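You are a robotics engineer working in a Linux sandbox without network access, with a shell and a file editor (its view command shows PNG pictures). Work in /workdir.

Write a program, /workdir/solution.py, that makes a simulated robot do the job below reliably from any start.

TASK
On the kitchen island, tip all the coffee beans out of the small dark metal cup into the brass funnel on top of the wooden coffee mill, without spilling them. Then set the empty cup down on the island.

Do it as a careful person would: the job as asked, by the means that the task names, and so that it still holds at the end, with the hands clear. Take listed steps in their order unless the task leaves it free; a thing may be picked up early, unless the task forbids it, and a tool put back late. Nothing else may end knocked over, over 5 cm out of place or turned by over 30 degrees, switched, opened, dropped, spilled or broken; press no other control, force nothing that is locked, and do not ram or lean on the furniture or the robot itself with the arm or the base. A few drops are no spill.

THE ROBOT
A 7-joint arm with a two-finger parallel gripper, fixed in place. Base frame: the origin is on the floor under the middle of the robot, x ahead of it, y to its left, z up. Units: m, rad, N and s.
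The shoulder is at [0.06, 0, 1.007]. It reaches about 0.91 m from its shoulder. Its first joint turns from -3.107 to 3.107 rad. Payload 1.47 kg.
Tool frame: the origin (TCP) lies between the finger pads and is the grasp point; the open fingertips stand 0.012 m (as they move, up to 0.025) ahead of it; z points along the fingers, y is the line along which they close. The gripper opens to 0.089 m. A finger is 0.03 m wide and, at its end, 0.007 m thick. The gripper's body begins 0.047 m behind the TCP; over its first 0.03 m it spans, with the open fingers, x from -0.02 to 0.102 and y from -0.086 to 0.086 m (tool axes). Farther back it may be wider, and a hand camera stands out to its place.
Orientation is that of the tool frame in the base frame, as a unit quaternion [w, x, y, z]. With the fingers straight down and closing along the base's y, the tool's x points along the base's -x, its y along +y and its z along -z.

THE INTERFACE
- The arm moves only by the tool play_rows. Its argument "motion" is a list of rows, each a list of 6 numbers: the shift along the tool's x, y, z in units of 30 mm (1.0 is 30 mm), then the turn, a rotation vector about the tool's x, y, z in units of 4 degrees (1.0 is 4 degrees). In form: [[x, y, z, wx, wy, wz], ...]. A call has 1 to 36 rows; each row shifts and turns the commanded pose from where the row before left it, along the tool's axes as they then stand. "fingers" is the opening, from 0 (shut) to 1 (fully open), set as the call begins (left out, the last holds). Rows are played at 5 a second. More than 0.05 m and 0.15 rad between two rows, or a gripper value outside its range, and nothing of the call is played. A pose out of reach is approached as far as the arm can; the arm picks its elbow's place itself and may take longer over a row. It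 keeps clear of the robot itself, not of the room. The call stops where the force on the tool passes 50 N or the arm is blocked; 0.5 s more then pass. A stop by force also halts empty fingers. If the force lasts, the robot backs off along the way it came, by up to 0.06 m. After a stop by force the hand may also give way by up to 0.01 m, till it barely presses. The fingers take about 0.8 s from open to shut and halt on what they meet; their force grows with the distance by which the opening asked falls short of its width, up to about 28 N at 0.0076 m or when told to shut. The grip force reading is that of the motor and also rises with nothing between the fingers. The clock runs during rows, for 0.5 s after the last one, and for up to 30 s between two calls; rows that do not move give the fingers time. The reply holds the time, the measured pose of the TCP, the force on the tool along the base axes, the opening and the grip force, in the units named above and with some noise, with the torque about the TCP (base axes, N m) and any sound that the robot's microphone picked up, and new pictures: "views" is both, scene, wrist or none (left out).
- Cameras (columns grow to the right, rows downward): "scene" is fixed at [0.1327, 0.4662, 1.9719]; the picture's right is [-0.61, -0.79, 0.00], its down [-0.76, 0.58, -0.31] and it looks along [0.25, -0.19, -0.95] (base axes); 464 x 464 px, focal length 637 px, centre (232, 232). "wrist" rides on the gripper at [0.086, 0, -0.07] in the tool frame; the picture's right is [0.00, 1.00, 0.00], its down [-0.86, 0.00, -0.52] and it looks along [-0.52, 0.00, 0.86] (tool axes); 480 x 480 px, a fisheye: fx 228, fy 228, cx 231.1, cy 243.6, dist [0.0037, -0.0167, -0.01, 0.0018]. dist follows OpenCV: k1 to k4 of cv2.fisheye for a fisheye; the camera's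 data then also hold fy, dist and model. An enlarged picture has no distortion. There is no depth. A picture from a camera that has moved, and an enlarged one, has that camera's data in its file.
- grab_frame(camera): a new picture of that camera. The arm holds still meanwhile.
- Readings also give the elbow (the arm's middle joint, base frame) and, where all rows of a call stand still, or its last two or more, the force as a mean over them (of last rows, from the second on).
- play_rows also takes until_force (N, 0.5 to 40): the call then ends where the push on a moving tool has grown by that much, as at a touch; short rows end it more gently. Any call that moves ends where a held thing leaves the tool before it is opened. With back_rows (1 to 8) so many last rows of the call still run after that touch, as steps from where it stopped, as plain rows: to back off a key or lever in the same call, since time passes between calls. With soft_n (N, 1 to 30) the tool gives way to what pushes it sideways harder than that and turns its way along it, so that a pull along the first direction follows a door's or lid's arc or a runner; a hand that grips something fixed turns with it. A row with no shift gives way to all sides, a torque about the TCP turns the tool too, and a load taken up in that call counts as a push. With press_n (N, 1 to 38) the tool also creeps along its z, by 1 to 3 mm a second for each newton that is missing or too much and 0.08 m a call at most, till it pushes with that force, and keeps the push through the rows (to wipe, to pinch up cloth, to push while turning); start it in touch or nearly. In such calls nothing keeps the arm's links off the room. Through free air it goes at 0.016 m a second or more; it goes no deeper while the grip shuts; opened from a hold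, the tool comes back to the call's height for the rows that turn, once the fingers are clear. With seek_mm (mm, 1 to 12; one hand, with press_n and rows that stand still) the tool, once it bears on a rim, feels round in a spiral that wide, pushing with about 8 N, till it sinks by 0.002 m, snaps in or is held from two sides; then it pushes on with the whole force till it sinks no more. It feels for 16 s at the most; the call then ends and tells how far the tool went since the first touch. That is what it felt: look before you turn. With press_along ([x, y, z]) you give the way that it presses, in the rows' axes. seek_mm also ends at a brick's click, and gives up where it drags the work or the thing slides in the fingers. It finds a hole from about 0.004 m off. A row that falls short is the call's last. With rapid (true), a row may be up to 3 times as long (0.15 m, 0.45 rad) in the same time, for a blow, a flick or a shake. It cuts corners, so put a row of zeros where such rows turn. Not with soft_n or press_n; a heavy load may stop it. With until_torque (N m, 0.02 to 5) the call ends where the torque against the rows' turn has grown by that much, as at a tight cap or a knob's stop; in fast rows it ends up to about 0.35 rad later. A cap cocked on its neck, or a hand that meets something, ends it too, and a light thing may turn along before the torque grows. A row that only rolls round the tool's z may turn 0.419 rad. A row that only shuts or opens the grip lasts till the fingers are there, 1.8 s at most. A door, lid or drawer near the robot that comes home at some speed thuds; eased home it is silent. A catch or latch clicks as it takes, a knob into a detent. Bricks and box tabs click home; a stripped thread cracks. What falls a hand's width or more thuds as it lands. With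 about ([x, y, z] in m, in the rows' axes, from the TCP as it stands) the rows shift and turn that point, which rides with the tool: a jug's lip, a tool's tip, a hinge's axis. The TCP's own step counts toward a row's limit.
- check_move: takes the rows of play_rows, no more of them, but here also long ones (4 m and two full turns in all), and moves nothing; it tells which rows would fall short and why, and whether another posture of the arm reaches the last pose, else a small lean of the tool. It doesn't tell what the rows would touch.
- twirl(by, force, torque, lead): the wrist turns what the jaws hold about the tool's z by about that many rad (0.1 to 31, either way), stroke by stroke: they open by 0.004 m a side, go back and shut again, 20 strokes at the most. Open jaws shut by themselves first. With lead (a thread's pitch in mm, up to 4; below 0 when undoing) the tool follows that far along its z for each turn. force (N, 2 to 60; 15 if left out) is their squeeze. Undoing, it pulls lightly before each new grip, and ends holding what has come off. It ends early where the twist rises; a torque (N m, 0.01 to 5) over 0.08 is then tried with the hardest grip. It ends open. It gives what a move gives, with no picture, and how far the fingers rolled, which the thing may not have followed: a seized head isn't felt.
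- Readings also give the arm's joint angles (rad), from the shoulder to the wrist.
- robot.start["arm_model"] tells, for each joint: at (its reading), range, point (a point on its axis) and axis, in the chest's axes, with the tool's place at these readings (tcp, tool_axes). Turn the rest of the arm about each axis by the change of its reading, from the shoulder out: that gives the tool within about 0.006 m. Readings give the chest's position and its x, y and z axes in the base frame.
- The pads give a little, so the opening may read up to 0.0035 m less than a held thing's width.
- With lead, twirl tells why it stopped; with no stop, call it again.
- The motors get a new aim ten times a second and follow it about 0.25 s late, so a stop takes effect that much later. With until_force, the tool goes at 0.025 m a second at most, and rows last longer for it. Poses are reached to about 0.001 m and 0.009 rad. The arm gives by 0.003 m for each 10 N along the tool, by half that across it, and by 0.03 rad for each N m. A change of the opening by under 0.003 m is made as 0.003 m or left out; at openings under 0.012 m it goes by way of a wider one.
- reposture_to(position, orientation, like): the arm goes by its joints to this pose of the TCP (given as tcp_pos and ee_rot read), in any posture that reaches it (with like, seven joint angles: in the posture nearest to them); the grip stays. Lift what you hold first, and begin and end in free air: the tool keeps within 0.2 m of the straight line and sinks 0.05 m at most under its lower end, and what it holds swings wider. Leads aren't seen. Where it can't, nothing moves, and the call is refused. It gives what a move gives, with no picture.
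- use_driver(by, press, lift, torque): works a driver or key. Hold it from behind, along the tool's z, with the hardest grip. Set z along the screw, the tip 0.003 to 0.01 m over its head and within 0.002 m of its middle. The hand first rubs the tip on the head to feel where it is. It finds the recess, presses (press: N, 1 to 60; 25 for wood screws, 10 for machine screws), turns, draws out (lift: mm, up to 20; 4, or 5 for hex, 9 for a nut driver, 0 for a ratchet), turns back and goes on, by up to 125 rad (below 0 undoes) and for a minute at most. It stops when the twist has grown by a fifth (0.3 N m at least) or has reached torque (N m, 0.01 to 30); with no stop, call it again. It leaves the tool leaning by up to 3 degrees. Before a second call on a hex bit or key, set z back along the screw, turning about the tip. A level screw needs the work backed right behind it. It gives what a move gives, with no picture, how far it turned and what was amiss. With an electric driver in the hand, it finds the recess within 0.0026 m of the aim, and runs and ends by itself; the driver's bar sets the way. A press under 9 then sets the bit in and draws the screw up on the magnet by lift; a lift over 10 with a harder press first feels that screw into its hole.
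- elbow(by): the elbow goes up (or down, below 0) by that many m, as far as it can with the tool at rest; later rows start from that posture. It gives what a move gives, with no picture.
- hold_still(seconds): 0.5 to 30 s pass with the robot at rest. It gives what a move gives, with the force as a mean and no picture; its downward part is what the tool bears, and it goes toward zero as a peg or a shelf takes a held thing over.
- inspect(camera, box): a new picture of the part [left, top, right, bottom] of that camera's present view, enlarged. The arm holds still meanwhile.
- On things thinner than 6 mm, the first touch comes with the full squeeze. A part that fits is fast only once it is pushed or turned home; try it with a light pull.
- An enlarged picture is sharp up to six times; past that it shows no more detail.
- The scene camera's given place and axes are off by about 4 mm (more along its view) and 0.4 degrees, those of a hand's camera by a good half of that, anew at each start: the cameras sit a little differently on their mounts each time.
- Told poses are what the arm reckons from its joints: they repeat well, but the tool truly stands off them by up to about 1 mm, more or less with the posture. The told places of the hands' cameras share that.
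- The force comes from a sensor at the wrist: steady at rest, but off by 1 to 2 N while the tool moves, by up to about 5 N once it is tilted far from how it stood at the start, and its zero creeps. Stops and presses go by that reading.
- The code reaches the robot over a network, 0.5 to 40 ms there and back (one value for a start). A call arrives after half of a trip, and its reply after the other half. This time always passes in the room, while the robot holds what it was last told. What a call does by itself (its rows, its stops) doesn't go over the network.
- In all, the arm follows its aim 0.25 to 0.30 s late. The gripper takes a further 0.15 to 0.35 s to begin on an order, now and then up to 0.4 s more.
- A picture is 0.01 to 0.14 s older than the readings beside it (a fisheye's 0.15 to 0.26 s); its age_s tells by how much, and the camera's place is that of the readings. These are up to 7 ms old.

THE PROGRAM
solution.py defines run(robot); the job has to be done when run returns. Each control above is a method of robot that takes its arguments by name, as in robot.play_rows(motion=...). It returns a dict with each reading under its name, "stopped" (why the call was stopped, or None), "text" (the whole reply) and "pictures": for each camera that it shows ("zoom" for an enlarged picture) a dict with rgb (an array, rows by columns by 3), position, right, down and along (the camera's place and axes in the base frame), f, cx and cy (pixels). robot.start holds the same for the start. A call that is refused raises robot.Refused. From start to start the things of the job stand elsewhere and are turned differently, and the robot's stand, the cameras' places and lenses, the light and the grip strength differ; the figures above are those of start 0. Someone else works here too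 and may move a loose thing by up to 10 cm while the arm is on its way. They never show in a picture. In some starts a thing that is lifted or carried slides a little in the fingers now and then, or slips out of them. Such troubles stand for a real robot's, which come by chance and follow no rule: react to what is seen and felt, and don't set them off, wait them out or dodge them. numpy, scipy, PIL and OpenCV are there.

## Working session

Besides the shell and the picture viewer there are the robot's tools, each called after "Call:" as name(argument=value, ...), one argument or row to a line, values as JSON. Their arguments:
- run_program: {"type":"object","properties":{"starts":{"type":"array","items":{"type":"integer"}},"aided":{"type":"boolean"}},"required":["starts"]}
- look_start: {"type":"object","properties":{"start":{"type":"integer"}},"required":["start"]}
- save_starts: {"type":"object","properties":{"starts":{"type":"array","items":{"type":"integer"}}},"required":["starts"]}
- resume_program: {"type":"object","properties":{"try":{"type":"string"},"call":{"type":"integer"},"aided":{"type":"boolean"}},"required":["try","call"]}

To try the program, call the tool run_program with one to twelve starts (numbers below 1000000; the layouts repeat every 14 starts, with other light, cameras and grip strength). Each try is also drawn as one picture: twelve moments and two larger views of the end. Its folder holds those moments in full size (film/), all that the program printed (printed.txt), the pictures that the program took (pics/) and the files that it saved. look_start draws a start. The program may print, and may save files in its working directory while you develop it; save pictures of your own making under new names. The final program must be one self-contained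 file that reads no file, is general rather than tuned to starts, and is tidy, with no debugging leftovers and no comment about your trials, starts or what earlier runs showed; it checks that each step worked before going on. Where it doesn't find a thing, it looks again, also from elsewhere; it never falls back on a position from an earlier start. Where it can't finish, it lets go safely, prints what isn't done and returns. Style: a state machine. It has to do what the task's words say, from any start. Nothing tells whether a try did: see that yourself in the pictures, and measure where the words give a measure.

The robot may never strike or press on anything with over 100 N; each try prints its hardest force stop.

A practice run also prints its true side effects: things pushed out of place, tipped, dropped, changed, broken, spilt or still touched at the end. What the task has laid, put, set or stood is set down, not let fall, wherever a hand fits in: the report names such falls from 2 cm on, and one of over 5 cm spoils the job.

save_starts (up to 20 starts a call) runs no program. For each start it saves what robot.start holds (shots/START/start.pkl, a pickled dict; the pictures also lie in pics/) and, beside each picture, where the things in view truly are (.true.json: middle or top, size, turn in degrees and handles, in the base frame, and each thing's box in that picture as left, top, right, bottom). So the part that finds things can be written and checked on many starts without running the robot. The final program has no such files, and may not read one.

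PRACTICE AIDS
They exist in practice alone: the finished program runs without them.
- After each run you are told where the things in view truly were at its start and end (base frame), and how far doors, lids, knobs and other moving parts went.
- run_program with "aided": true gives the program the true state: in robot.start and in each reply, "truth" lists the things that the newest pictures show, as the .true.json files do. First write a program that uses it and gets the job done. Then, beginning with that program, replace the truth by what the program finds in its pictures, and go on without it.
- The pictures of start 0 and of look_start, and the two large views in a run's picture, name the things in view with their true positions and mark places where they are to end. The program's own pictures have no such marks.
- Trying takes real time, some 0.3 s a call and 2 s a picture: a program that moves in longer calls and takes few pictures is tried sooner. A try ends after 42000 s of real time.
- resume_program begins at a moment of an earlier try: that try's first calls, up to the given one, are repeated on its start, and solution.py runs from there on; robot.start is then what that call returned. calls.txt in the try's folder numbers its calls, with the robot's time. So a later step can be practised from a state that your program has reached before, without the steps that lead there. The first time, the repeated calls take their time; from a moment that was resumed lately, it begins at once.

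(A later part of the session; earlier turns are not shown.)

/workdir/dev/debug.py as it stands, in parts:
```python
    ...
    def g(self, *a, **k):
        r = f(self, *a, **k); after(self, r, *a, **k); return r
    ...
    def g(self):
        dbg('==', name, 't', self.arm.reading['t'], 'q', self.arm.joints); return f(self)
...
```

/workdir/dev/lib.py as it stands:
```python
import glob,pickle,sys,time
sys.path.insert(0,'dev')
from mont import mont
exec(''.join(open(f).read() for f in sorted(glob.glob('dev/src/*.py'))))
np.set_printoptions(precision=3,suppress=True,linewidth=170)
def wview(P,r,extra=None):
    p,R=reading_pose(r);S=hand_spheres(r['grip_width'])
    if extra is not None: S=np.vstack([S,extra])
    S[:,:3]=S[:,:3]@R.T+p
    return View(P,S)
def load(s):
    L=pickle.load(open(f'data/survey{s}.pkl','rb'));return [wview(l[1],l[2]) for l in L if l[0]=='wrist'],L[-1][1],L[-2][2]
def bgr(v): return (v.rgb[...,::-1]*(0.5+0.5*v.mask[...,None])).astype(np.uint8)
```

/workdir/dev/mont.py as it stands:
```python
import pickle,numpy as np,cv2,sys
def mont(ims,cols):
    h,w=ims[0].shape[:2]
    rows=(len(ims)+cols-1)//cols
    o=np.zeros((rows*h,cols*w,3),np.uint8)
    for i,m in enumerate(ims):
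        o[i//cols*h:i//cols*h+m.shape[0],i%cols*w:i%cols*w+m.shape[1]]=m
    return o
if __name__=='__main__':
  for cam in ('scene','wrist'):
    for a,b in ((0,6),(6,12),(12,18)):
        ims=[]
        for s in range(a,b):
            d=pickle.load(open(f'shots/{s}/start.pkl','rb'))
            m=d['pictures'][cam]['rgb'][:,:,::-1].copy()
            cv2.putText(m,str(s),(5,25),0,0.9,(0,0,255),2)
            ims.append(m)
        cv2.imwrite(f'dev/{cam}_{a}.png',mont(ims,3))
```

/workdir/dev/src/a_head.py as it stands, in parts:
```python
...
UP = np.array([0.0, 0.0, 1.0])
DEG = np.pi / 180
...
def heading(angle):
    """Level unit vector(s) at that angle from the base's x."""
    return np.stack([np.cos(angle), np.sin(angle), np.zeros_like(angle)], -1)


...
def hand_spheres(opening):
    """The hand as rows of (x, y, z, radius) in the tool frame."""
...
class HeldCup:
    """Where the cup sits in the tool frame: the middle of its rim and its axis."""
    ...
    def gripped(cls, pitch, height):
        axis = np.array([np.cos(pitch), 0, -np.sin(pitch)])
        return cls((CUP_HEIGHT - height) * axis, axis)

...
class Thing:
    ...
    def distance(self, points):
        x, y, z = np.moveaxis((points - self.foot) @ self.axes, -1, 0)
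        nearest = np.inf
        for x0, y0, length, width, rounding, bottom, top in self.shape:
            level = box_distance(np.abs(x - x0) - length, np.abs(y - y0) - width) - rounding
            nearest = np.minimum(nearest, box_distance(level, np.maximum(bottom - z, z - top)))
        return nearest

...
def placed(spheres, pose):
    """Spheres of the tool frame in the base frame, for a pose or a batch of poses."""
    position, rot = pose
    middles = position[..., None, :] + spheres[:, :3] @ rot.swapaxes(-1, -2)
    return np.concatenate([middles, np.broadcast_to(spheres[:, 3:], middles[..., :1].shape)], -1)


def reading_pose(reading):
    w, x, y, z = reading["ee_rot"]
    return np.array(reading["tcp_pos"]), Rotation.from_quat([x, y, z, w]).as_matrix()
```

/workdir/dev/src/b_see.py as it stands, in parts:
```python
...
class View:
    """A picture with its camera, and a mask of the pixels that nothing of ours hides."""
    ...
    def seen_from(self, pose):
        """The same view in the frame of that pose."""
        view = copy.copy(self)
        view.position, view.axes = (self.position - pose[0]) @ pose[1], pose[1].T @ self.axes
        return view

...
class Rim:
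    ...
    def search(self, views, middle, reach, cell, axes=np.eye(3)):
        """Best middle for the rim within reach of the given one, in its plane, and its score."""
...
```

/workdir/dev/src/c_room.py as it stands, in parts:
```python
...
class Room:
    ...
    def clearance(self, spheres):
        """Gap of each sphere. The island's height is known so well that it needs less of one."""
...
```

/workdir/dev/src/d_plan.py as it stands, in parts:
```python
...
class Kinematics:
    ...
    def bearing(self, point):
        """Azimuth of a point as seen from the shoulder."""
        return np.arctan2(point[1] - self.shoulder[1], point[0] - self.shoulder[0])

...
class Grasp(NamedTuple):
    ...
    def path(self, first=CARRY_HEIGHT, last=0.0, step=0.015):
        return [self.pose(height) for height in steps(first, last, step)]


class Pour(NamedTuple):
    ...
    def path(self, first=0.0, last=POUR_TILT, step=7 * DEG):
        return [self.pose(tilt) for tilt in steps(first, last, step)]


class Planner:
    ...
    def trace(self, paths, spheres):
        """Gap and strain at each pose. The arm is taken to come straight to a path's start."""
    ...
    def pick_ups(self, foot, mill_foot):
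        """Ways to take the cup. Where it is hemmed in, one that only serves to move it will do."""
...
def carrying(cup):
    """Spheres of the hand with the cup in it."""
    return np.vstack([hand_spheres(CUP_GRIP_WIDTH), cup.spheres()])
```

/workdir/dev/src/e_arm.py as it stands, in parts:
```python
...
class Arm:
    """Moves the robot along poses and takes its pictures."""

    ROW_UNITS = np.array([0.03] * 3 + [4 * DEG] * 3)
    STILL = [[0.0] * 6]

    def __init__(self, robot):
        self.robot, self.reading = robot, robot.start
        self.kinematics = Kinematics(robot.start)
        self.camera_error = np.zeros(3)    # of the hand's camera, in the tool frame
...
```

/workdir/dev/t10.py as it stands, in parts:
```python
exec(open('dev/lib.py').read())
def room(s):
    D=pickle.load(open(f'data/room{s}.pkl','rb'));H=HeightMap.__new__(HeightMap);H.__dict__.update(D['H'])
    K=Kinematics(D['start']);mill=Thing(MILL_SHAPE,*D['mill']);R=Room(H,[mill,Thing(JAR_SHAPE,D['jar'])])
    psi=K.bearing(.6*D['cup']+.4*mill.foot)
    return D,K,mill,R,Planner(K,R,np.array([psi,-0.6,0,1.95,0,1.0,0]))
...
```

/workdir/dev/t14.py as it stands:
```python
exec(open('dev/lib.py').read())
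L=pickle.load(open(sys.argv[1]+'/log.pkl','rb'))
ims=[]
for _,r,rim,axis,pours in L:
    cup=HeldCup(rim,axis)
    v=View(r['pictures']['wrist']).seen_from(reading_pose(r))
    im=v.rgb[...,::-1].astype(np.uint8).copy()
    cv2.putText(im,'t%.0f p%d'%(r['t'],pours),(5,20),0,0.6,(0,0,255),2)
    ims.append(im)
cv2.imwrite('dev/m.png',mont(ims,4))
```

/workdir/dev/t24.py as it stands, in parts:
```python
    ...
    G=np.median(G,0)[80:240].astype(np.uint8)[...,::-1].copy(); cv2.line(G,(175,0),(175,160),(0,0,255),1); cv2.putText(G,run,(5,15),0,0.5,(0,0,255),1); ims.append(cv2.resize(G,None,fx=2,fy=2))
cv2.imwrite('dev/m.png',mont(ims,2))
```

```bash
cd /workdir && python3 dev/t14.py 020_start0; for s in 2 3 4 5 6; do echo "--- $s"; grep -E "plan|held|beans|camera|refused|follow" runs/020_start$s/debug.txt | cut -c1-170; done
```

```text
--- 2
   camera error [ 1.695 -3.044 -6.018]
   plan Grasp rank 0 cost 4.55 foot [0.552 0.211 0.9  ] e 49 rim 0.020 az -30 (0.086, array([0., 0., 0.])) gap 0.026 strain 0.38
   held [0.5 0.  1. ] depth 0.0210 pitch 49.0
   plan Pour rank 0 cost 3.73 foot [0.572 0.041 0.9  ] e 49 rim 0.021 az -48 (np.float64(0.5585053606381855), 0.006) gap 0.016 strain 0.73
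   held [0.9 0.  0.3] depth 0.0203 pitch 47.3
   held [0.7 0.  0.4] depth 0.0203 pitch 48.6
   held [0.1 0.  1.4] depth 0.0213 pitch 49.6
   beans mm2 0
   plan Grasp rank 0 cost 2.11 foot [0.511 0.274 0.9  ] e 50 rim 0.021 az +5 (0.086, array([0., 0., 0.])) gap 0.030 strain 0.18
   held [0.7 0.  1. ] depth 0.0210 pitch 48.5
   follow dq 0.52 pred [ 1.135  0.048 -0.429  2.383  1.35  -0.034 -1.283] got [ 1.038 -0.024 -0.368  2.466  0.834 -0.045 -0.815] stopped in row 5: the force on the tool c
--- 3
   camera error [-1.781 -2.831 -1.148]
   plan Grasp rank 0 cost 7.79 foot [0.218 0.499 0.9  ] e 56 rim 0.020 az -20 (0.068, array([0., 0., 0.])) gap 0.011 strain 0.10
   held [0.5 0.  1. ] depth 0.0210 pitch 55.1
   plan Pour rank 0 cost 4.21 foot [0.336 0.437 0.9  ] e 55 rim 0.021 az +60 (np.float64(-0.5585053606381855), 0.0) gap 0.010 strain 0.69
   held [-0.6  0.   4. ] depth 0.0240 pitch 56.1
   held [-0.4  0.   4.3] depth 0.0242 pitch 58.2
   held [-0.6  0.   6.4] depth 0.0263 pitch 60.2
   beans mm2 0
   plan Grasp rank 0 cost 2.09 foot [0.146 0.456 0.9  ] e 60 rim 0.026 az -5 (0.086, array([0., 0., 0.])) gap 0.025 strain 0.01
   held [-0.5  0.  10.5] depth 0.0305 pitch 55.8
   follow dq 0.07 pred [ 0.952 -0.195  0.478  2.694  0.127  0.03   0.027] got [ 0.995 -0.246  0.438  2.676  0.166  0.096 -0.002] stopped in row 5: the force on the tool c
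--- 4
   camera error [ 1.016  1.792 -0.133]
   plan Grasp rank 0 cost 12.24 foot [0.364 0.654 0.9  ] e 42 rim 0.009 az +30 (0.068, array([0., 0., 0.])) gap 0.005 strain 0.35
   held [  2.7   0.  -26.2] depth -0.0171 pitch 43.8
   plan Grasp rank 0 cost 2.04 foot [0.334 0.561 0.9  ] e 44 rim -0.017 az -5 (0.086, array([0., 0., 0.])) gap 0.037 strain 0.02
   held [  2.8   0.  -27.4] depth -0.0184 pitch 42.0
   follow dq 0.05 pred [ 1.529  0.239 -0.477  2.217 -0.359 -0.136  0.46 ] got [ 1.506  0.197 -0.445  2.206 -0.349 -0.087  0.438] stopped in row 5: the force on the tool c
   plan Grasp rank 0 cost 4.02 foot [0.337 0.563 0.9  ] e 49 rim 0.020 az -5 (0.086, array([0., 0., 0.])) gap 0.030 strain 0.01
   held [1.9 0.  0.9] depth 0.0209 pitch 48.6
   plan Pour rank 0 cost 3.95 foot [0.525 0.452 0.9  ] e 49 rim 0.021 az -60 (np.float64(0.5585053606381855), 0.006) gap 0.015 strain 0.47
   held [1.9 0.  0.7] depth 0.0206 pitch 48.5
   held [2.1 0.  0.9] depth 0.0209 pitch 49.9
   held [ 1.3  0.  12.5] depth 0.0324 pitch 55.8
   beans mm2 0
   plan Grasp rank 0 cost 1.85 foot [0.335 0.56  0.9  ] e 56 rim 0.032 az +5 (0.086, array([0., 0., 0.])) gap 0.021 strain 0.01
   held [ 0.6  0.  11.1] depth 0.0310 pitch 46.6
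   follow dq 0.12 pred [ 1.052  0.325  0.193  2.105  1.018 -0.079 -1.034] got [ 1.136  0.281  0.087  2.121  0.911 -0.04  -0.915] stopped in row 5: the force on the tool c
--- 5
   camera error [-0.332 -1.747 -3.855]
   plan Grasp rank 0 cost 4.70 foot [0.398 0.529 0.9  ] e 49 rim 0.020 az -25 (0.086, array([-0.054, -0.084, -0.   ])) gap 0.027 strain 0.28
   held [1.2 0.  0.1] depth 0.0201 pitch 48.7
   plan Pour rank 0 cost 3.99 foot [0.509 0.382 0.9  ] e 49 rim 0.020 az -48 (np.float64(0.5585053606381855), 0.006) gap 0.015 strain 0.85
   held [1.  0.  0.9] depth 0.0209 pitch 49.9
   held [0.8 0.  3.5] depth 0.0235 pitch 50.3
   held [0.7 0.  7.2] depth 0.0270 pitch 56.0
   beans mm2 0
   plan Grasp rank 0 cost 2.01 foot [0.322 0.504 0.9  ] e 56 rim 0.027 az +5 (0.086, array([0., 0., 0.])) gap 0.026 strain 0.00
   held [0.3 0.  6.3] depth 0.0263 pitch 50.7
   follow dq 0.06 pred [ 0.826  0.143  0.332  2.361  0.492 -0.046 -0.539] got [ 0.86   0.089  0.281  2.354  0.433  0.016 -0.48 ] stopped in row 4: the force on the tool c
--- 6
   camera error [ 3.492 -2.833 -3.163]
   plan Grasp rank 0 cost 4.01 foot [0.2   0.535 0.9  ] e 49 rim 0.020 az +0 (0.086, array([0., 0., 0.])) gap 0.030 strain 0.01
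   held [1.1 0.  1.3] depth 0.0212 pitch 48.7
   plan Pour rank 0 cost 3.91 foot [0.406 0.431 0.9  ] e 49 rim 0.021 az +48 (np.float64(-0.5585053606381855), 0.006) gap 0.015 strain 0.78
   held [1.  0.  1.3] depth 0.0212 pitch 48.6
   held [1.1 0.  1.2] depth 0.0212 pitch 48.7
   held [1.  0.  1.4] depth 0.0214 pitch 48.7
   beans mm2 0
   plan Grasp rank 0 cost 1.73 foot [0.273 0.531 0.9  ] e 49 rim 0.021 az -15 (0.086, array([0., 0., 0.])) gap 0.029 strain 0.26
   held [-0.1  0.   1.3] depth 0.0212 pitch 44.8
   follow dq 0.17 pred [ 0.77   0.164  0.361  2.207 -1.597  0.182  1.697] got [ 0.757  0.113  0.377  2.227 -1.428  0.182  1.543] stopped in row 4: the force on the tool cTraceback (most recent call last):
  File "/workdir/dev/t14.py", line 2, in <module>
    L=pickle.load(open(sys.argv[1]+'/log.pkl','rb'))
                  ~~~~^^^^^^^^^^^^^^^^^^^^^^^^^^^^^
FileNotFoundError: [Errno 2] No such file or directory: '020_start0/log.pkl'
```

```bash
cd /workdir && cat > dev/t26.py <<'EOF'
exec(open('dev/lib.py').read())
run=sys.argv[1]
L=pickle.load(open(run+'/log.pkl','rb'))
import re
err=np.array([float(x) for x in re.search(r'camera error \[(.*?)\]',open(run+'/debug.txt').read()).group(1).split()])/1000
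ims=[]
pick=list(map(int,sys.argv[2:])) or range(len(L))
for i in pick:
    _,r,rim,axis,pours=L[i]
    pose=reading_pose(r)
    v=View(r['pictures']['wrist'],(),pose[1]@err).seen_from(pose)
    im=cv2.resize(v.rgb[130:370,110:350,::-1].astype(np.uint8),None,fx=2,fy=2,interpolation=cv2.INTER_CUBIC)
    cv2.putText(im,'%d t%.0f p%d w%.4f'%(i,r['t'],pours,r['grip_width']),(5,20),0,0.6,(0,0,255),2)
    ims.append(im)
cv2.imwrite('dev/m.png',mont(ims,3))
print(len(L))
EOF
python3 dev/t26.py runs/020_start0; head -c 1500 runs/020_start1/calls.txt; cat dev/t10.py
```

```text
12
1 0.8 s play_rows
2 3.0 s reposture_to
3 6.5 s reposture_to
4 10.8 s play_rows
5 12.0 s play_rows
6 12.7 s play_rows
7 13.5 s play_rows
8 14.8 s play_rows
9 15.5 s play_rows
10 16.7 s play_rows
11 17.4 s play_rows
12 18.6 s play_rows
13 19.3 s play_rows
14 20.5 s play_rows
15 21.2 s play_rows
16 22.4 s play_rows
17 23.1 s play_rows
18 24.3 s play_rows
19 25.0 s play_rows
20 26.2 s play_rows
21 26.9 s play_rows
22 28.1 s play_rows
23 28.8 s play_rows
24 30.0 s play_rows
25 30.7 s play_rows
26 60.3 s play_rows
27 66.0 s check_move
28 69.9 s play_rows
29 71.1 s play_rows
30 71.8 s play_rows
31 72.6 s play_rows
32 77.0 s play_rows
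33 77.8 s play_rows
34 78.5 s play_rows
35 82.6 s play_rows
36 83.3 s play_rows
37 84.1 s play_rows
38 87.3 s play_rows
39 88.0 s play_rows
40 90.0 s play_rows
41 91.0 s hold_still
42 91.8 s play_rows
43 92.5 s play_rows
44 96.2 s play_rows
45 98.4 s play_rows
46 100.5 s play_rows
47 100.7 s check_move
48 104.8 s play_rows
49 106.4 s play_rows
50 107.1 s play_rows
51 108.3 s play_rows
52 109.0 s play_rows
53 110.2 s play_rows
54 110.9 s play_rows
55 112.1 s play_rows
56 112.8 s play_rows
57 114.0 s play_rows
58 114.7 s play_rows
59 116.0 s play_rows
60 116.8 s play_rows
61 117.9 s play_rows
62 118.7 s play_rows
63 119.8 s play_rows
64 120.6 s play_rows
65 121.7 s play_rows
66 122.5 s play_rows
67 123.8 s play_rows
68 124.5 s play_rows
69 153.2 s play_rows
70 156.4 s check_move
71 161.8 s play_rows
72 163.0 s play_rows
73 163.7 s play_rows
74 164.5 s plaexec(open('dev/lib.py').read())
def room(s):
    D=pickle.load(open(f'data/room{s}.pkl','rb'));H=HeightMap.__new__(HeightMap);H.__dict__.update(D['H'])
    K=Kinematics(D['start']);mill=Thing(MILL_SHAPE,*D['mill']);R=Room(H,[mill,Thing(JAR_SHAPE,D['jar'])])
    psi=K.bearing(.6*D['cup']+.4*mill.foot)
    return D,K,mill,R,Planner(K,R,np.array([psi,-0.6,0,1.95,0,1.0,0]))
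if __name__=='__main__':
  for s in map(int,sys.argv[1:]):
    D,K,mill,R,P=room(s);print('start',s);t=time.time()
    for e in (35,42,49,56):
        cup=HeldCup.gripped(e*DEG,GRIP_HEIGHT);G=P.grasps(D['cup'],cup);Q=P.pours(mill.foot,cup);o='  e%d '%e
        if G:
            c,g=G[0];gap,st=P.trace([g.path()],hand_spheres(g.opening));o+='grasp n%2d c%5.2f az%+4.0f op%.3f gap%.3f st%.2f'%(len(G),c,(g.azimuth-K.bearing(g.foot))/DEG,g.opening,gap.min(),st.max())
        if Q:
            c,g=Q[0];gap,st=P.trace([g.path()],carrying(cup));o+=' | pour n%2d c%5.2f az%+4.0f side%+3.0f lift%.3f gap%.3f@%d st%.2f@%d'%(len(Q),c,(g.azimuth-K.bearing(g.foot))/DEG,g.sideways/DEG,g.lift,gap.min(),gap.argmin()*7,st.max(),st.argmax()*7)
        print(o)
    print('   t',round(time.time()-t,1))
```

View /workdir/dev/m.png

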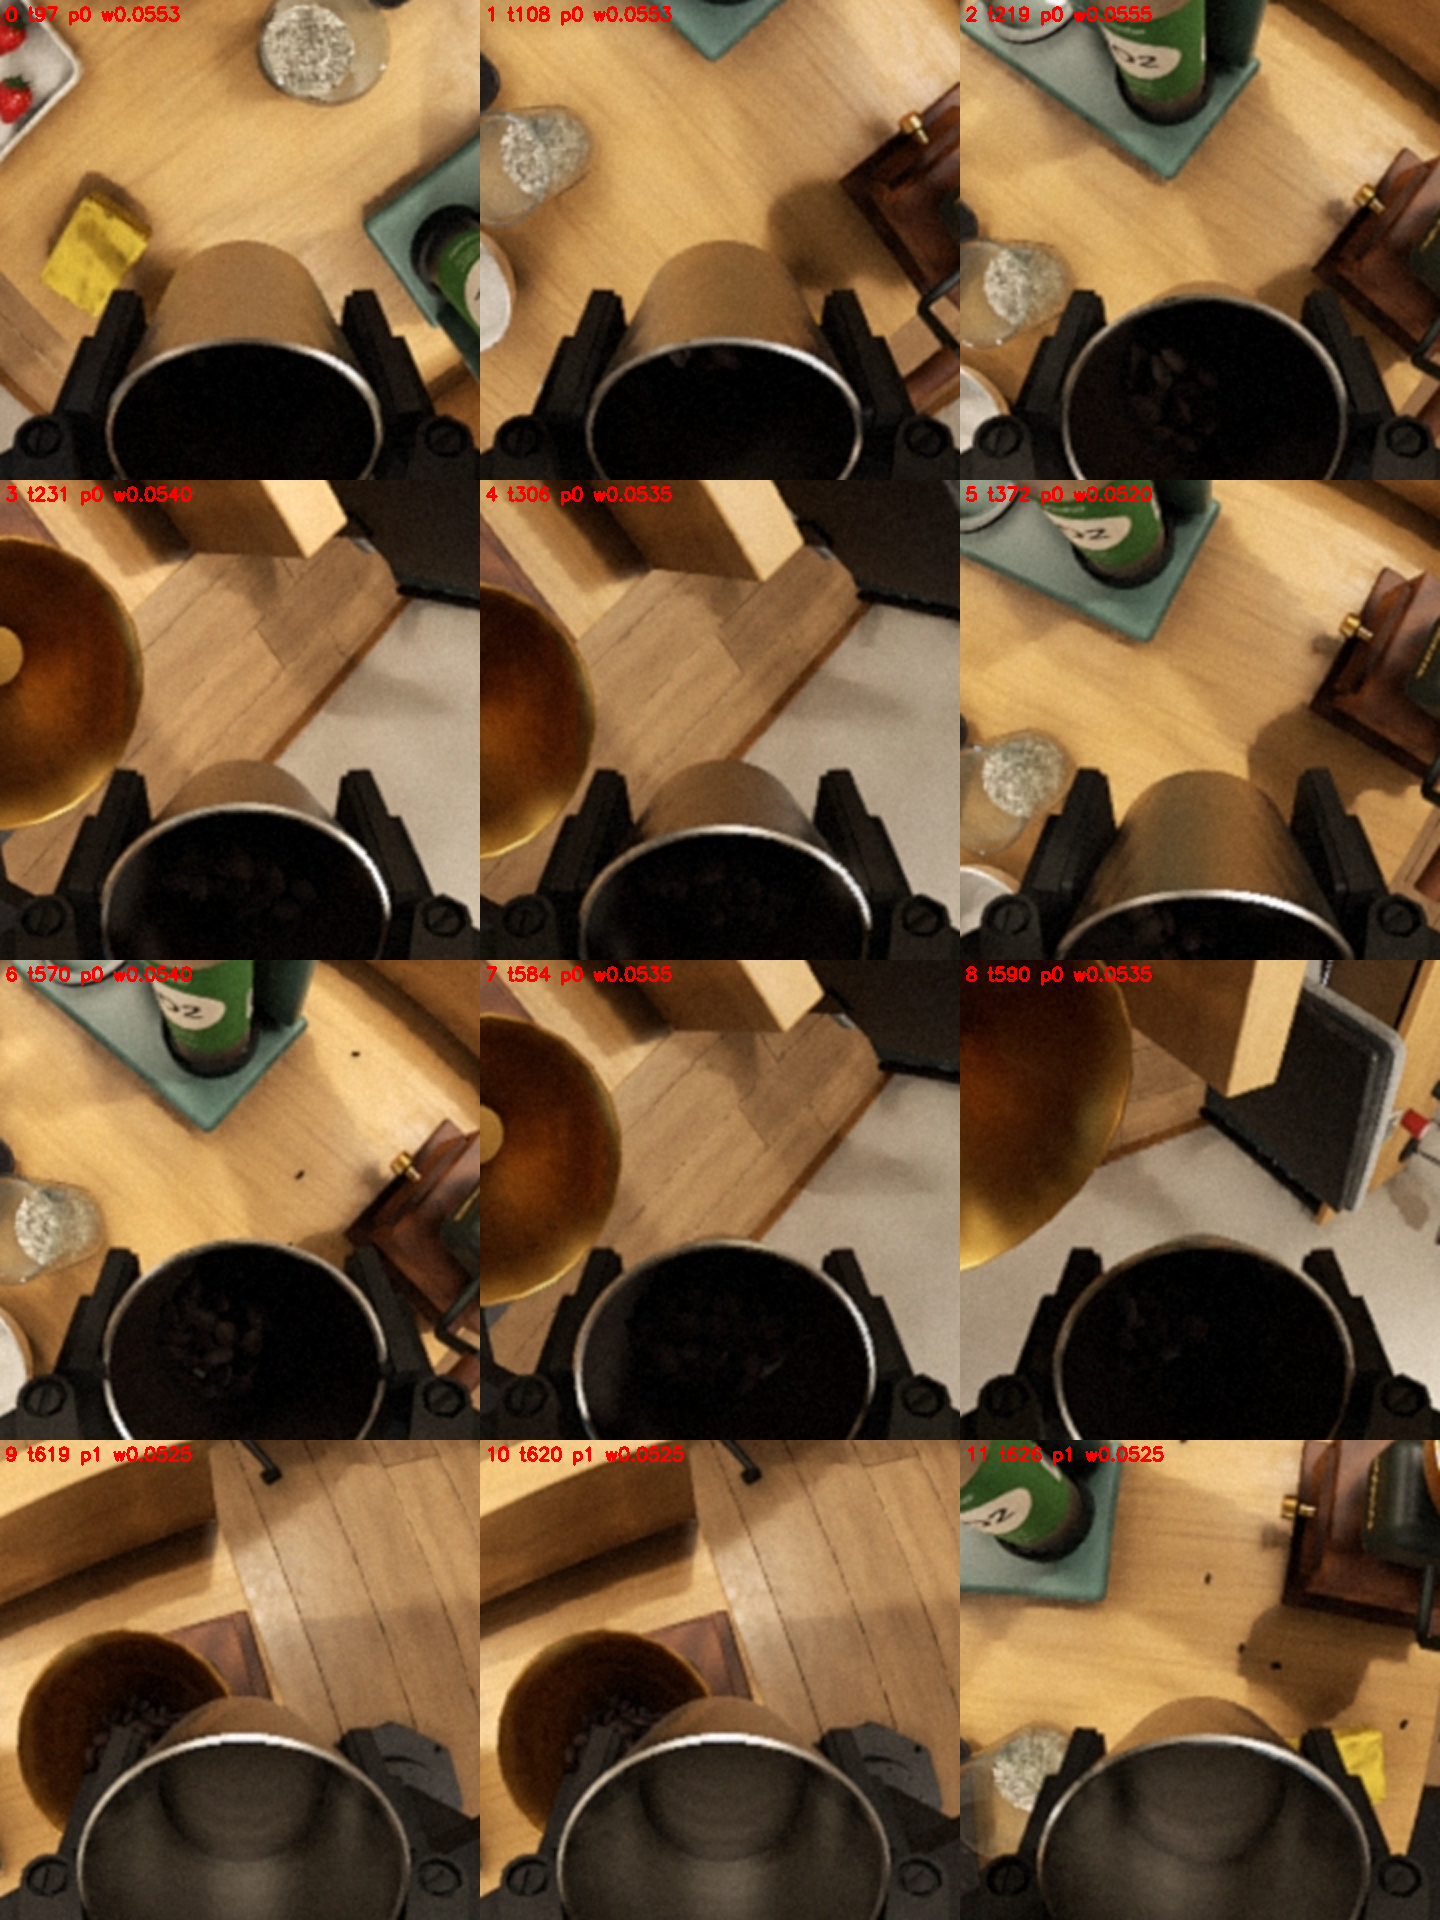

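```bash
cd /workdir && nproc && cat > dev/t27.py <<'EOF'
exec(open('dev/t10.py').read().split("if __name__")[0])
from multiprocessing import Pool
def desc(P,K,c,g):
    gap,st=P.trace([g.path()],hand_spheres(g.opening))
    return 'c%5.2f e%2.0f h%.3f az%+4.0f op%.3f sw%.2f gap%.3f st%.2f'%(c,g.cup.pitch/DEG,.06-g.cup.rim@g.cup.axis,(g.azimuth-K.bearing(g.foot))/DEG,g.opening,np.linalg.norm(g.swerve),gap.min(),st.max())
def job(s):
    D,K,mill,R,P=room(s);rng=np.random.default_rng(s);out=[]
    n=0
    while n<5:
        a=rng.uniform(0,6.283);d=rng.uniform(0.01,0.1)
        foot=D['cup']+d*heading(a)
        sp=np.array([[*(foot+h*UP),0.0275] for h in (0.045,0.055)])
        pts=foot+np.array([0.01,0.03,0.055])[:,None]*UP
        gap=min(R.height_map.distance(pts).min(),*[t.distance(pts).min() for t in R.things])-0.028
        if not(-0.003<gap<0.02): continue
        n+=1;t=time.time()
        G=P.pick_ups(foot,mill.foot)
        near=np.argmin([R.height_map.distance(pts).min()]+[t.distance(pts).min() for t in R.things])
        out.append('%2d %s gap %.3f %s  %s  %.1fs'%(s,(foot-D['cup'])[:2],gap,['map','mill','jar'][near],desc(P,K,*G[0]) if G else 'NONE',time.time()-t))
    return '\n'.join(out)
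if __name__=='__main__':
    cv2.setNumThreads(1)
    with Pool(4) as p:
        for o in p.imap(job,map(int,sys.argv[1:])): print(o,flush=True)
EOF
OMP_NUM_THREADS=1 OPENBLAS_NUM_THREADS=1 timeout 550 python3 dev/t27.py 0 1 2 3 4 5 6 7 8 9 10 11 12 13
```

```text
2
 0 [0.011 0.003] gap 0.002 map  c15.67 e77 h0.051 az -25 op0.086 sw0.10 gap0.004 st0.01  1.5s
 0 [ 0.004 -0.009] gap 0.010 map  c12.69 e77 h0.051 az +75 op0.086 sw0.10 gap0.012 st0.26  2.9s
 0 [ 0.008 -0.01 ] gap 0.006 map  c12.23 e42 h0.051 az +25 op0.068 sw0.10 gap0.005 st0.70  2.6s
 0 [-0.003 -0.026] gap 0.013 map  c11.34 e77 h0.051 az +75 op0.086 sw0.10 gap0.018 st0.27  4.2s
 0 [-0.033 -0.06 ] gap 0.015 jar  c 8.89 e56 h0.040 az +25 op0.086 sw0.10 gap0.007 st0.10  8.8s
 1 [0.059 0.075] gap 0.002 map  c17.83 e70 h0.062 az  -5 op0.086 sw0.10 gap0.004 st1.99  1.9s
 1 [-0.012 -0.004] gap 0.019 map  c 7.00 e56 h0.051 az +50 op0.086 sw0.10 gap0.017 st0.26  13.9s
 1 [ 0.001 -0.058] gap 0.006 map  c 3.98 e42 h0.040 az  +0 op0.086 sw0.00 gap0.033 st0.00  17.1s
 1 [ 0.    -0.035] gap 0.006 map  c 4.27 e42 h0.040 az  +5 op0.086 sw0.00 gap0.025 st0.01  14.4s
 1 [-0.02  -0.002] gap 0.019 map  c 6.21 e49 h0.040 az +45 op0.086 sw0.00 gap0.015 st0.38  12.6s
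 2 [-0.022 -0.009] gap 0.003 map  c 4.46 e49 h0.040 az  -5 op0.086 sw0.00 gap0.021 st0.09  18.5s
 2 [-0.059  0.031] gap -0.003 map  c 4.98 e49 h0.040 az +20 op0.086 sw0.00 gap0.019 st0.27  16.1s
 2 [-0.021  0.017] gap 0.007 map  c 3.95 e49 h0.040 az  +0 op0.086 sw0.00 gap0.029 st0.00  18.0s
 2 [-0.032  0.046] gap 0.019 map  c 3.92 e49 h0.040 az  +0 op0.086 sw0.00 gap0.029 st0.00  18.0s
 2 [ 0.062 -0.05 ] gap 0.018 mill  c11.92 e42 h0.040 az -65 op0.068 sw0.10 gap0.006 st1.59  4.1s
 3 [ 0.02  -0.059] gap -0.001 mill  c 8.32 e49 h0.040 az -55 op0.086 sw0.00 gap0.010 st0.80  9.1s
 3 [-0.024  0.003] gap 0.019 jar  c 5.07 e49 h0.040 az  +0 op0.086 sw0.00 gap0.016 st0.00  15.1s
 3 [-0.002 -0.02 ] gap 0.020 mill  c 5.66 e56 h0.040 az -40 op0.086 sw0.00 gap0.018 st0.25  13.7s
 3 [-0.057  0.027] gap -0.003 jar  NONE  0.9s
 3 [-0.078  0.014] gap 0.017 jar  c 8.66 e49 h0.051 az +15 op0.086 sw0.00 gap0.008 st0.17  13.5s
 4 [ 0.017 -0.003] gap -0.001 map  c 8.25 e42 h0.051 az +15 op0.086 sw0.00 gap0.009 st0.09  8.8s
 4 [-0.034 -0.027] gap 0.012 jar  c 6.89 e49 h0.040 az +35 op0.086 sw0.00 gap0.012 st0.25  12.0s
 4 [ 0.008 -0.024] gap 0.009 map  c 5.23 e42 h0.040 az +10 op0.086 sw0.00 gap0.017 st0.05  13.2s
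 4 [ 0.041 -0.043] gap -0.001 map  c 5.75 e35 h0.051 az  +0 op0.086 sw0.00 gap0.018 st0.00  15.6s
 4 [-0.011 -0.019] gap 0.018 map  c 8.12 e49 h0.040 az +35 op0.086 sw0.10 gap0.009 st0.27  12.3s
 5 [0.095 0.03 ] gap 0.003 map  NONE  1.0s
 5 [-0.09   0.039] gap 0.004 jar  c10.21 e49 h0.040 az +30 op0.086 sw0.00 gap0.017 st0.29  12.3s
 5 [ 0.069 -0.052] gap 0.003 mill  NONE  0.8s
 5 [-0.038 -0.08 ] gap 0.001 map  c 4.71 e49 h0.040 az -25 op0.086 sw0.00 gap0.027 st0.38  17.2s
 5 [0.011 0.038] gap 0.002 map  c 5.74 e56 h0.040 az -40 op0.086 sw0.00 gap0.018 st0.20  15.3s
 6 [-0.03   0.032] gap 0.003 jar  c10.65 e49 h0.040 az -10 op0.086 sw0.00 gap0.018 st0.16  10.7s
 6 [-0.018 -0.035] gap 0.010 map  c 4.23 e49 h0.040 az +15 op0.086 sw0.00 gap0.032 st0.27  17.9s
 6 [0.082 0.028] gap 0.016 map  c 4.42 e49 h0.040 az -10 op0.086 sw0.00 gap0.023 st0.08  16.5s
 6 [ 0.029 -0.04 ] gap 0.009 map  c 3.96 e49 h0.040 az  +0 op0.086 sw0.00 gap0.033 st0.00  18.8s
 6 [0.021 0.05 ] gap -0.001 jar  NONE  0.9s
 7 [-0.064 -0.064] gap 0.008 map  c 6.49 e35 h0.051 az  +0 op0.086 sw0.00 gap0.014 st0.00  16.2s
 7 [0.084 0.003] gap 0.013 map  c 4.60 e49 h0.040 az  +0 op0.086 sw0.10 gap0.030 st0.00  18.4s
 7 [ 0.081 -0.002] gap 0.008 map  c 4.59 e49 h0.040 az -10 op0.086 sw0.00 gap0.029 st0.12  18.1s
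 7 [-0.071 -0.069] gap -0.000 map  c 6.49 e35 h0.051 az  +0 op0.086 sw0.00 gap0.014 st0.00  16.2s
 7 [-0.011 -0.009] gap 0.015 map  c 5.88 e49 h0.040 az +60 op0.086 sw0.00 gap0.025 st0.71  18.2s
 8 [-0.04   0.017] gap 0.005 map  c 5.50 e49 h0.040 az +10 op0.086 sw0.00 gap0.015 st0.07  16.8s
 8 [-0.002  0.063] gap 0.003 jar  c11.13 e42 h0.040 az  +5 op0.086 sw0.00 gap0.003 st0.02  10.0s
 8 [ 0.02  -0.012] gap 0.011 map  c 4.64 e49 h0.040 az +30 op0.086 sw0.00 gap0.030 st0.35  17.3s
 8 [-0.036  0.028] gap 0.017 map  c 5.58 e49 h0.040 az +25 op0.086 sw0.00 gap0.016 st0.26  17.0s
 8 [-0.038 -0.034] gap -0.002 map  c 6.23 e35 h0.051 az  +0 op0.086 sw0.00 gap0.014 st0.00  18.5s
 9 [ 0.025 -0.026] gap 0.020 mill  c 4.53 e49 h0.040 az -35 op0.086 sw0.00 gap0.027 st0.31  15.1s
 9 [0.049 0.008] gap -0.002 mill  c 8.42 e49 h0.040 az -40 op0.086 sw0.00 gap0.009 st0.53  10.4s
 9 [-0.016  0.001] gap 0.017 map  c 4.56 e49 h0.040 az -35 op0.086 sw0.00 gap0.026 st0.32  18.4s
 9 [-0.029  0.067] gap 0.017 map  c 3.91 e49 h0.040 az  -5 op0.086 sw0.00 gap0.031 st0.01  19.5s
 9 [0.068 0.069] gap -0.002 mill  c 7.73 e56 h0.040 az -65 op0.086 sw0.00 gap0.012 st0.66  13.1s
10 [ 0.028 -0.008] gap -0.001 map  c 4.10 e49 h0.040 az  +0 op0.086 sw0.00 gap0.026 st0.00  17.9s
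10 [-0.022 -0.002] gap 0.015 map  c 4.47 e49 h0.040 az  +5 op0.086 sw0.00 gap0.022 st0.13  19.2s
10 [-0.086  0.043] gap 0.006 map  c 5.15 e49 h0.040 az +25 op0.086 sw0.00 gap0.019 st0.29  15.9s
10 [-0.069 -0.036] gap 0.012 map  c 4.80 e49 h0.040 az +45 op0.086 sw0.00 gap0.030 st0.51  16.1s
10 [-0.039 -0.004] gap 0.016 map  c 4.94 e49 h0.040 az +45 op0.086 sw0.00 gap0.026 st0.52  15.0s
11 [-0.01  -0.007] gap 0.002 map  c17.06 e70 h0.062 az -40 op0.086 sw0.10 gap0.004 st0.36  1.5s
11 [0.02  0.009] gap 0.007 map  c15.00 e63 h0.062 az -10 op0.086 sw0.10 gap0.006 st0.00  2.3s
11 [ 0.024 -0.054] gap -0.002 map  c15.86 e77 h0.062 az -10 op0.086 sw0.10 gap0.005 st0.00  1.4s
11 [ 0.028 -0.003] gap -0.001 map  c12.65 e63 h0.051 az -15 op0.086 sw0.10 gap0.005 st0.00  2.8s
11 [0.008 0.082] gap 0.009 map  c 9.29 e56 h0.051 az  +0 op0.086 sw0.10 gap0.007 st0.07  10.7s
12 [0.026 0.021] gap 0.013 mill  c 8.31 e42 h0.040 az -55 op0.086 sw0.00 gap0.010 st1.19  13.4s
12 [0.042 0.048] gap 0.016 mill  c 9.93 e77 h0.040 az +30 op0.086 sw0.00 gap0.014 st0.01  8.4s
12 [-0.06  -0.044] gap 0.002 map  c 5.64 e56 h0.040 az +55 op0.086 sw0.00 gap0.021 st0.38  13.6s
12 [-0.059 -0.014] gap 0.013 map  c 4.94 e49 h0.040 az +40 op0.086 sw0.00 gap0.024 st0.46  14.2s
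12 [ 0.016 -0.005] gap 0.007 map  c 6.77 e49 h0.051 az -25 op0.086 sw0.00 gap0.014 st0.30  6.5s
13 [ 0.013 -0.031] gap 0.004 map  c 4.96 e49 h0.040 az -15 op0.086 sw0.00 gap0.020 st0.16  15.9s
13 [ 0.019 -0.043] gap 0.001 map  c 5.15 e49 h0.040 az -30 op0.086 sw0.00 gap0.021 st0.36  14.5s
13 [ 0.058 -0.008] gap 0.019 mill  c 7.63 e49 h0.040 az -75 op0.086 sw0.10 gap0.015 st0.98  7.9s
13 [0.063 0.012] gap 0.011 map  c 6.26 e56 h0.040 az -55 op0.086 sw0.00 gap0.017 st0.34  7.8s
13 [0.046 0.045] gap 0.020 map  c 5.91 e49 h0.051 az  +5 op0.086 sw0.00 gap0.018 st0.00  7.0s
```

```bash
cd /workdir && cat > dev/t28.py <<'EOF'
exec(open('dev/t10.py').read().split("if __name__")[0])
for s in map(int,sys.argv[1:]):
    D,K,mill,R,P=room(s);print('room',s)
    for e,dx,dz in ((42,0,0),(49,0,0),(56,0,0),(56,7,4),(60,7,4),(62,11,6),(56,0,10),(49,7,4),(53,11,6),(49,0,15),(49,0,25)):
        c0=HeldCup.gripped(min(e,56)*DEG,0.04)
        cup=HeldCup(c0.rim+c0.axes@[dx/1e3,0,dz/1e3],np.array([np.cos(e*DEG),0,-np.sin(e*DEG)]))
        Q=P.pours(mill.foot,cup);o='  e%d dx%d dz%d'%(e,dx,dz)
        if Q:
            c,g=Q[0];gap,st=P.trace([g.path()],carrying(cup));i=gap.argmin()
            sp=carrying(cup);cl=R.clearance(placed(sp,g.path()[i]));j=cl.argmin()
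            o+=' | pour n%2d c%5.2f az%+4.0f side%+3.0f lift%.3f gap%.3f@%d st%.2f@%d'%(len(Q),c,(g.azimuth-K.bearing(g.foot))/DEG,g.sideways/DEG,g.lift,gap.min(),i*7,st.max(),st.argmax()*7)+' hand %.3f sphere %d/%d %s'%(cl.min(),j,len(sp),sp[j])
        print(o)
EOF
python3 dev/t28.py 0 1 3
```

```text
room 0
  e42 dx0 dz0 | pour n32 c 3.54 az +48 side-32 lift0.006 gap0.016@91 st0.52@126 hand 0.016 sphere 72/171 [0.012 0.031 0.018 0.004]
  e49 dx0 dz0 | pour n30 c 3.64 az +48 side-32 lift0.006 gap0.017@91 st0.71@126 hand 0.017 sphere 72/171 [0.012 0.031 0.018 0.004]
  e56 dx0 dz0 | pour n27 c 3.94 az -60 side+32 lift0.000 gap0.011@77 st0.72@126 hand 0.011 sphere 21/171 [ 0.012 -0.031  0.018  0.004]
  e56 dx7 dz4 | pour n21 c 7.09 az +48 side-32 lift0.000 gap0.005@77 st1.01@126 hand 0.005 sphere 72/171 [0.012 0.031 0.018 0.004]
  e60 dx7 dz4 | pour n 7 c 8.94 az -60 side+45 lift0.006 gap0.004@126 st0.88@126 hand 0.004 sphere 108/171 [ 0.016 -0.04  -0.061  0.014]
  e62 dx11 dz6
  e56 dx0 dz10 | pour n26 c 6.19 az -60 side+45 lift0.000 gap0.006@126 st0.79@126 hand 0.006 sphere 122/171 [ 0.092  0.    -0.085  0.021]
  e49 dx7 dz4 | pour n22 c 5.16 az +48 side-32 lift0.006 gap0.011@84 st0.75@126 hand 0.011 sphere 72/171 [0.012 0.031 0.018 0.004]
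  e53 dx11 dz6 | pour n14 c 7.12 az -60 side+32 lift0.006 gap0.007@126 st0.68@126 hand 0.007 sphere 122/171 [ 0.092  0.    -0.085  0.021]
  e49 dx0 dz15 | pour n30 c 4.31 az +48 side-32 lift0.000 gap0.010@126 st0.73@126 hand 0.010 sphere 122/171 [ 0.092  0.    -0.085  0.021]
  e49 dx0 dz25
room 1
  e42 dx0 dz0 | pour n40 c 3.81 az -48 side+32 lift0.006 gap0.016@91 st0.79@126 hand 0.016 sphere 21/171 [ 0.012 -0.031  0.018  0.004]
  e49 dx0 dz0 | pour n40 c 3.92 az -48 side+32 lift0.006 gap0.017@91 st0.99@126 hand 0.017 sphere 21/171 [ 0.012 -0.031  0.018  0.004]
  e56 dx0 dz0 | pour n40 c 4.25 az -60 side+32 lift0.000 gap0.011@77 st1.03@126 hand 0.011 sphere 21/171 [ 0.012 -0.031  0.018  0.004]
  e56 dx7 dz4 | pour n30 c 7.31 az -60 side+32 lift0.000 gap0.005@77 st1.04@126 hand 0.005 sphere 21/171 [ 0.012 -0.031  0.018  0.004]
  e60 dx7 dz4 | pour n10 c 9.22 az -60 side+45 lift0.006 gap0.004@126 st1.17@126 hand 0.004 sphere 108/171 [ 0.016 -0.04  -0.061  0.014]
  e62 dx11 dz6
  e56 dx0 dz10 | pour n40 c 6.50 az -60 side+45 lift0.000 gap0.006@126 st1.09@126 hand 0.006 sphere 122/171 [ 0.092  0.    -0.085  0.021]
  e49 dx7 dz4 | pour n30 c 5.42 az -48 side+32 lift0.006 gap0.011@84 st1.00@126 hand 0.011 sphere 21/171 [ 0.012 -0.031  0.018  0.004]
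  e53 dx11 dz6 | pour n21 c 7.39 az -48 side+32 lift0.006 gap0.007@126 st1.15@126 hand 0.007 sphere 122/171 [ 0.092  0.    -0.085  0.021]
  e49 dx0 dz15 | pour n40 c 4.59 az -48 side+32 lift0.000 gap0.010@126 st1.00@126 hand 0.010 sphere 122/171 [ 0.092  0.    -0.085  0.021]
  e49 dx0 dz25
room 3
  e42 dx0 dz0 | pour n44 c 3.55 az -48 side+32 lift0.006 gap0.016@91 st0.53@126 hand 0.016 sphere 21/171 [ 0.012 -0.031  0.018  0.004]
  e49 dx0 dz0 | pour n42 c 3.65 az -48 side+32 lift0.006 gap0.017@91 st0.72@126 hand 0.017 sphere 21/171 [ 0.012 -0.031  0.018  0.004]
  e56 dx0 dz0 | pour n41 c 3.98 az -48 side+32 lift0.000 gap0.011@77 st0.96@126 hand 0.011 sphere 21/171 [ 0.012 -0.031  0.018  0.004]
  e56 dx7 dz4 | pour n31 c 7.07 az -48 side+32 lift0.000 gap0.005@77 st1.00@126 hand 0.005 sphere 21/171 [ 0.012 -0.031  0.018  0.004]
  e60 dx7 dz4 | pour n10 c 9.02 az -60 side+45 lift0.006 gap0.004@126 st0.97@126 hand 0.004 sphere 108/171 [ 0.016 -0.04  -0.061  0.014]
  e62 dx11 dz6
  e56 dx0 dz10 | pour n42 c 6.26 az -48 side+45 lift0.000 gap0.006@126 st1.05@126 hand 0.006 sphere 122/171 [ 0.092  0.    -0.085  0.021]
  e49 dx7 dz4 | pour n32 c 5.16 az -48 side+32 lift0.006 gap0.011@84 st0.75@126 hand 0.011 sphere 21/171 [ 0.012 -0.031  0.018  0.004]
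  e53 dx11 dz6 | pour n20 c 7.14 az -48 side+32 lift0.006 gap0.007@126 st0.90@126 hand 0.007 sphere 122/171 [ 0.092  0.    -0.085  0.021]
  e49 dx0 dz15 | pour n45 c 4.33 az -48 side+32 lift0.000 gap0.010@126 st0.75@126 hand 0.010 sphere 122/171 [ 0.092  0.    -0.085  0.021]
  e49 dx0 dz25
```

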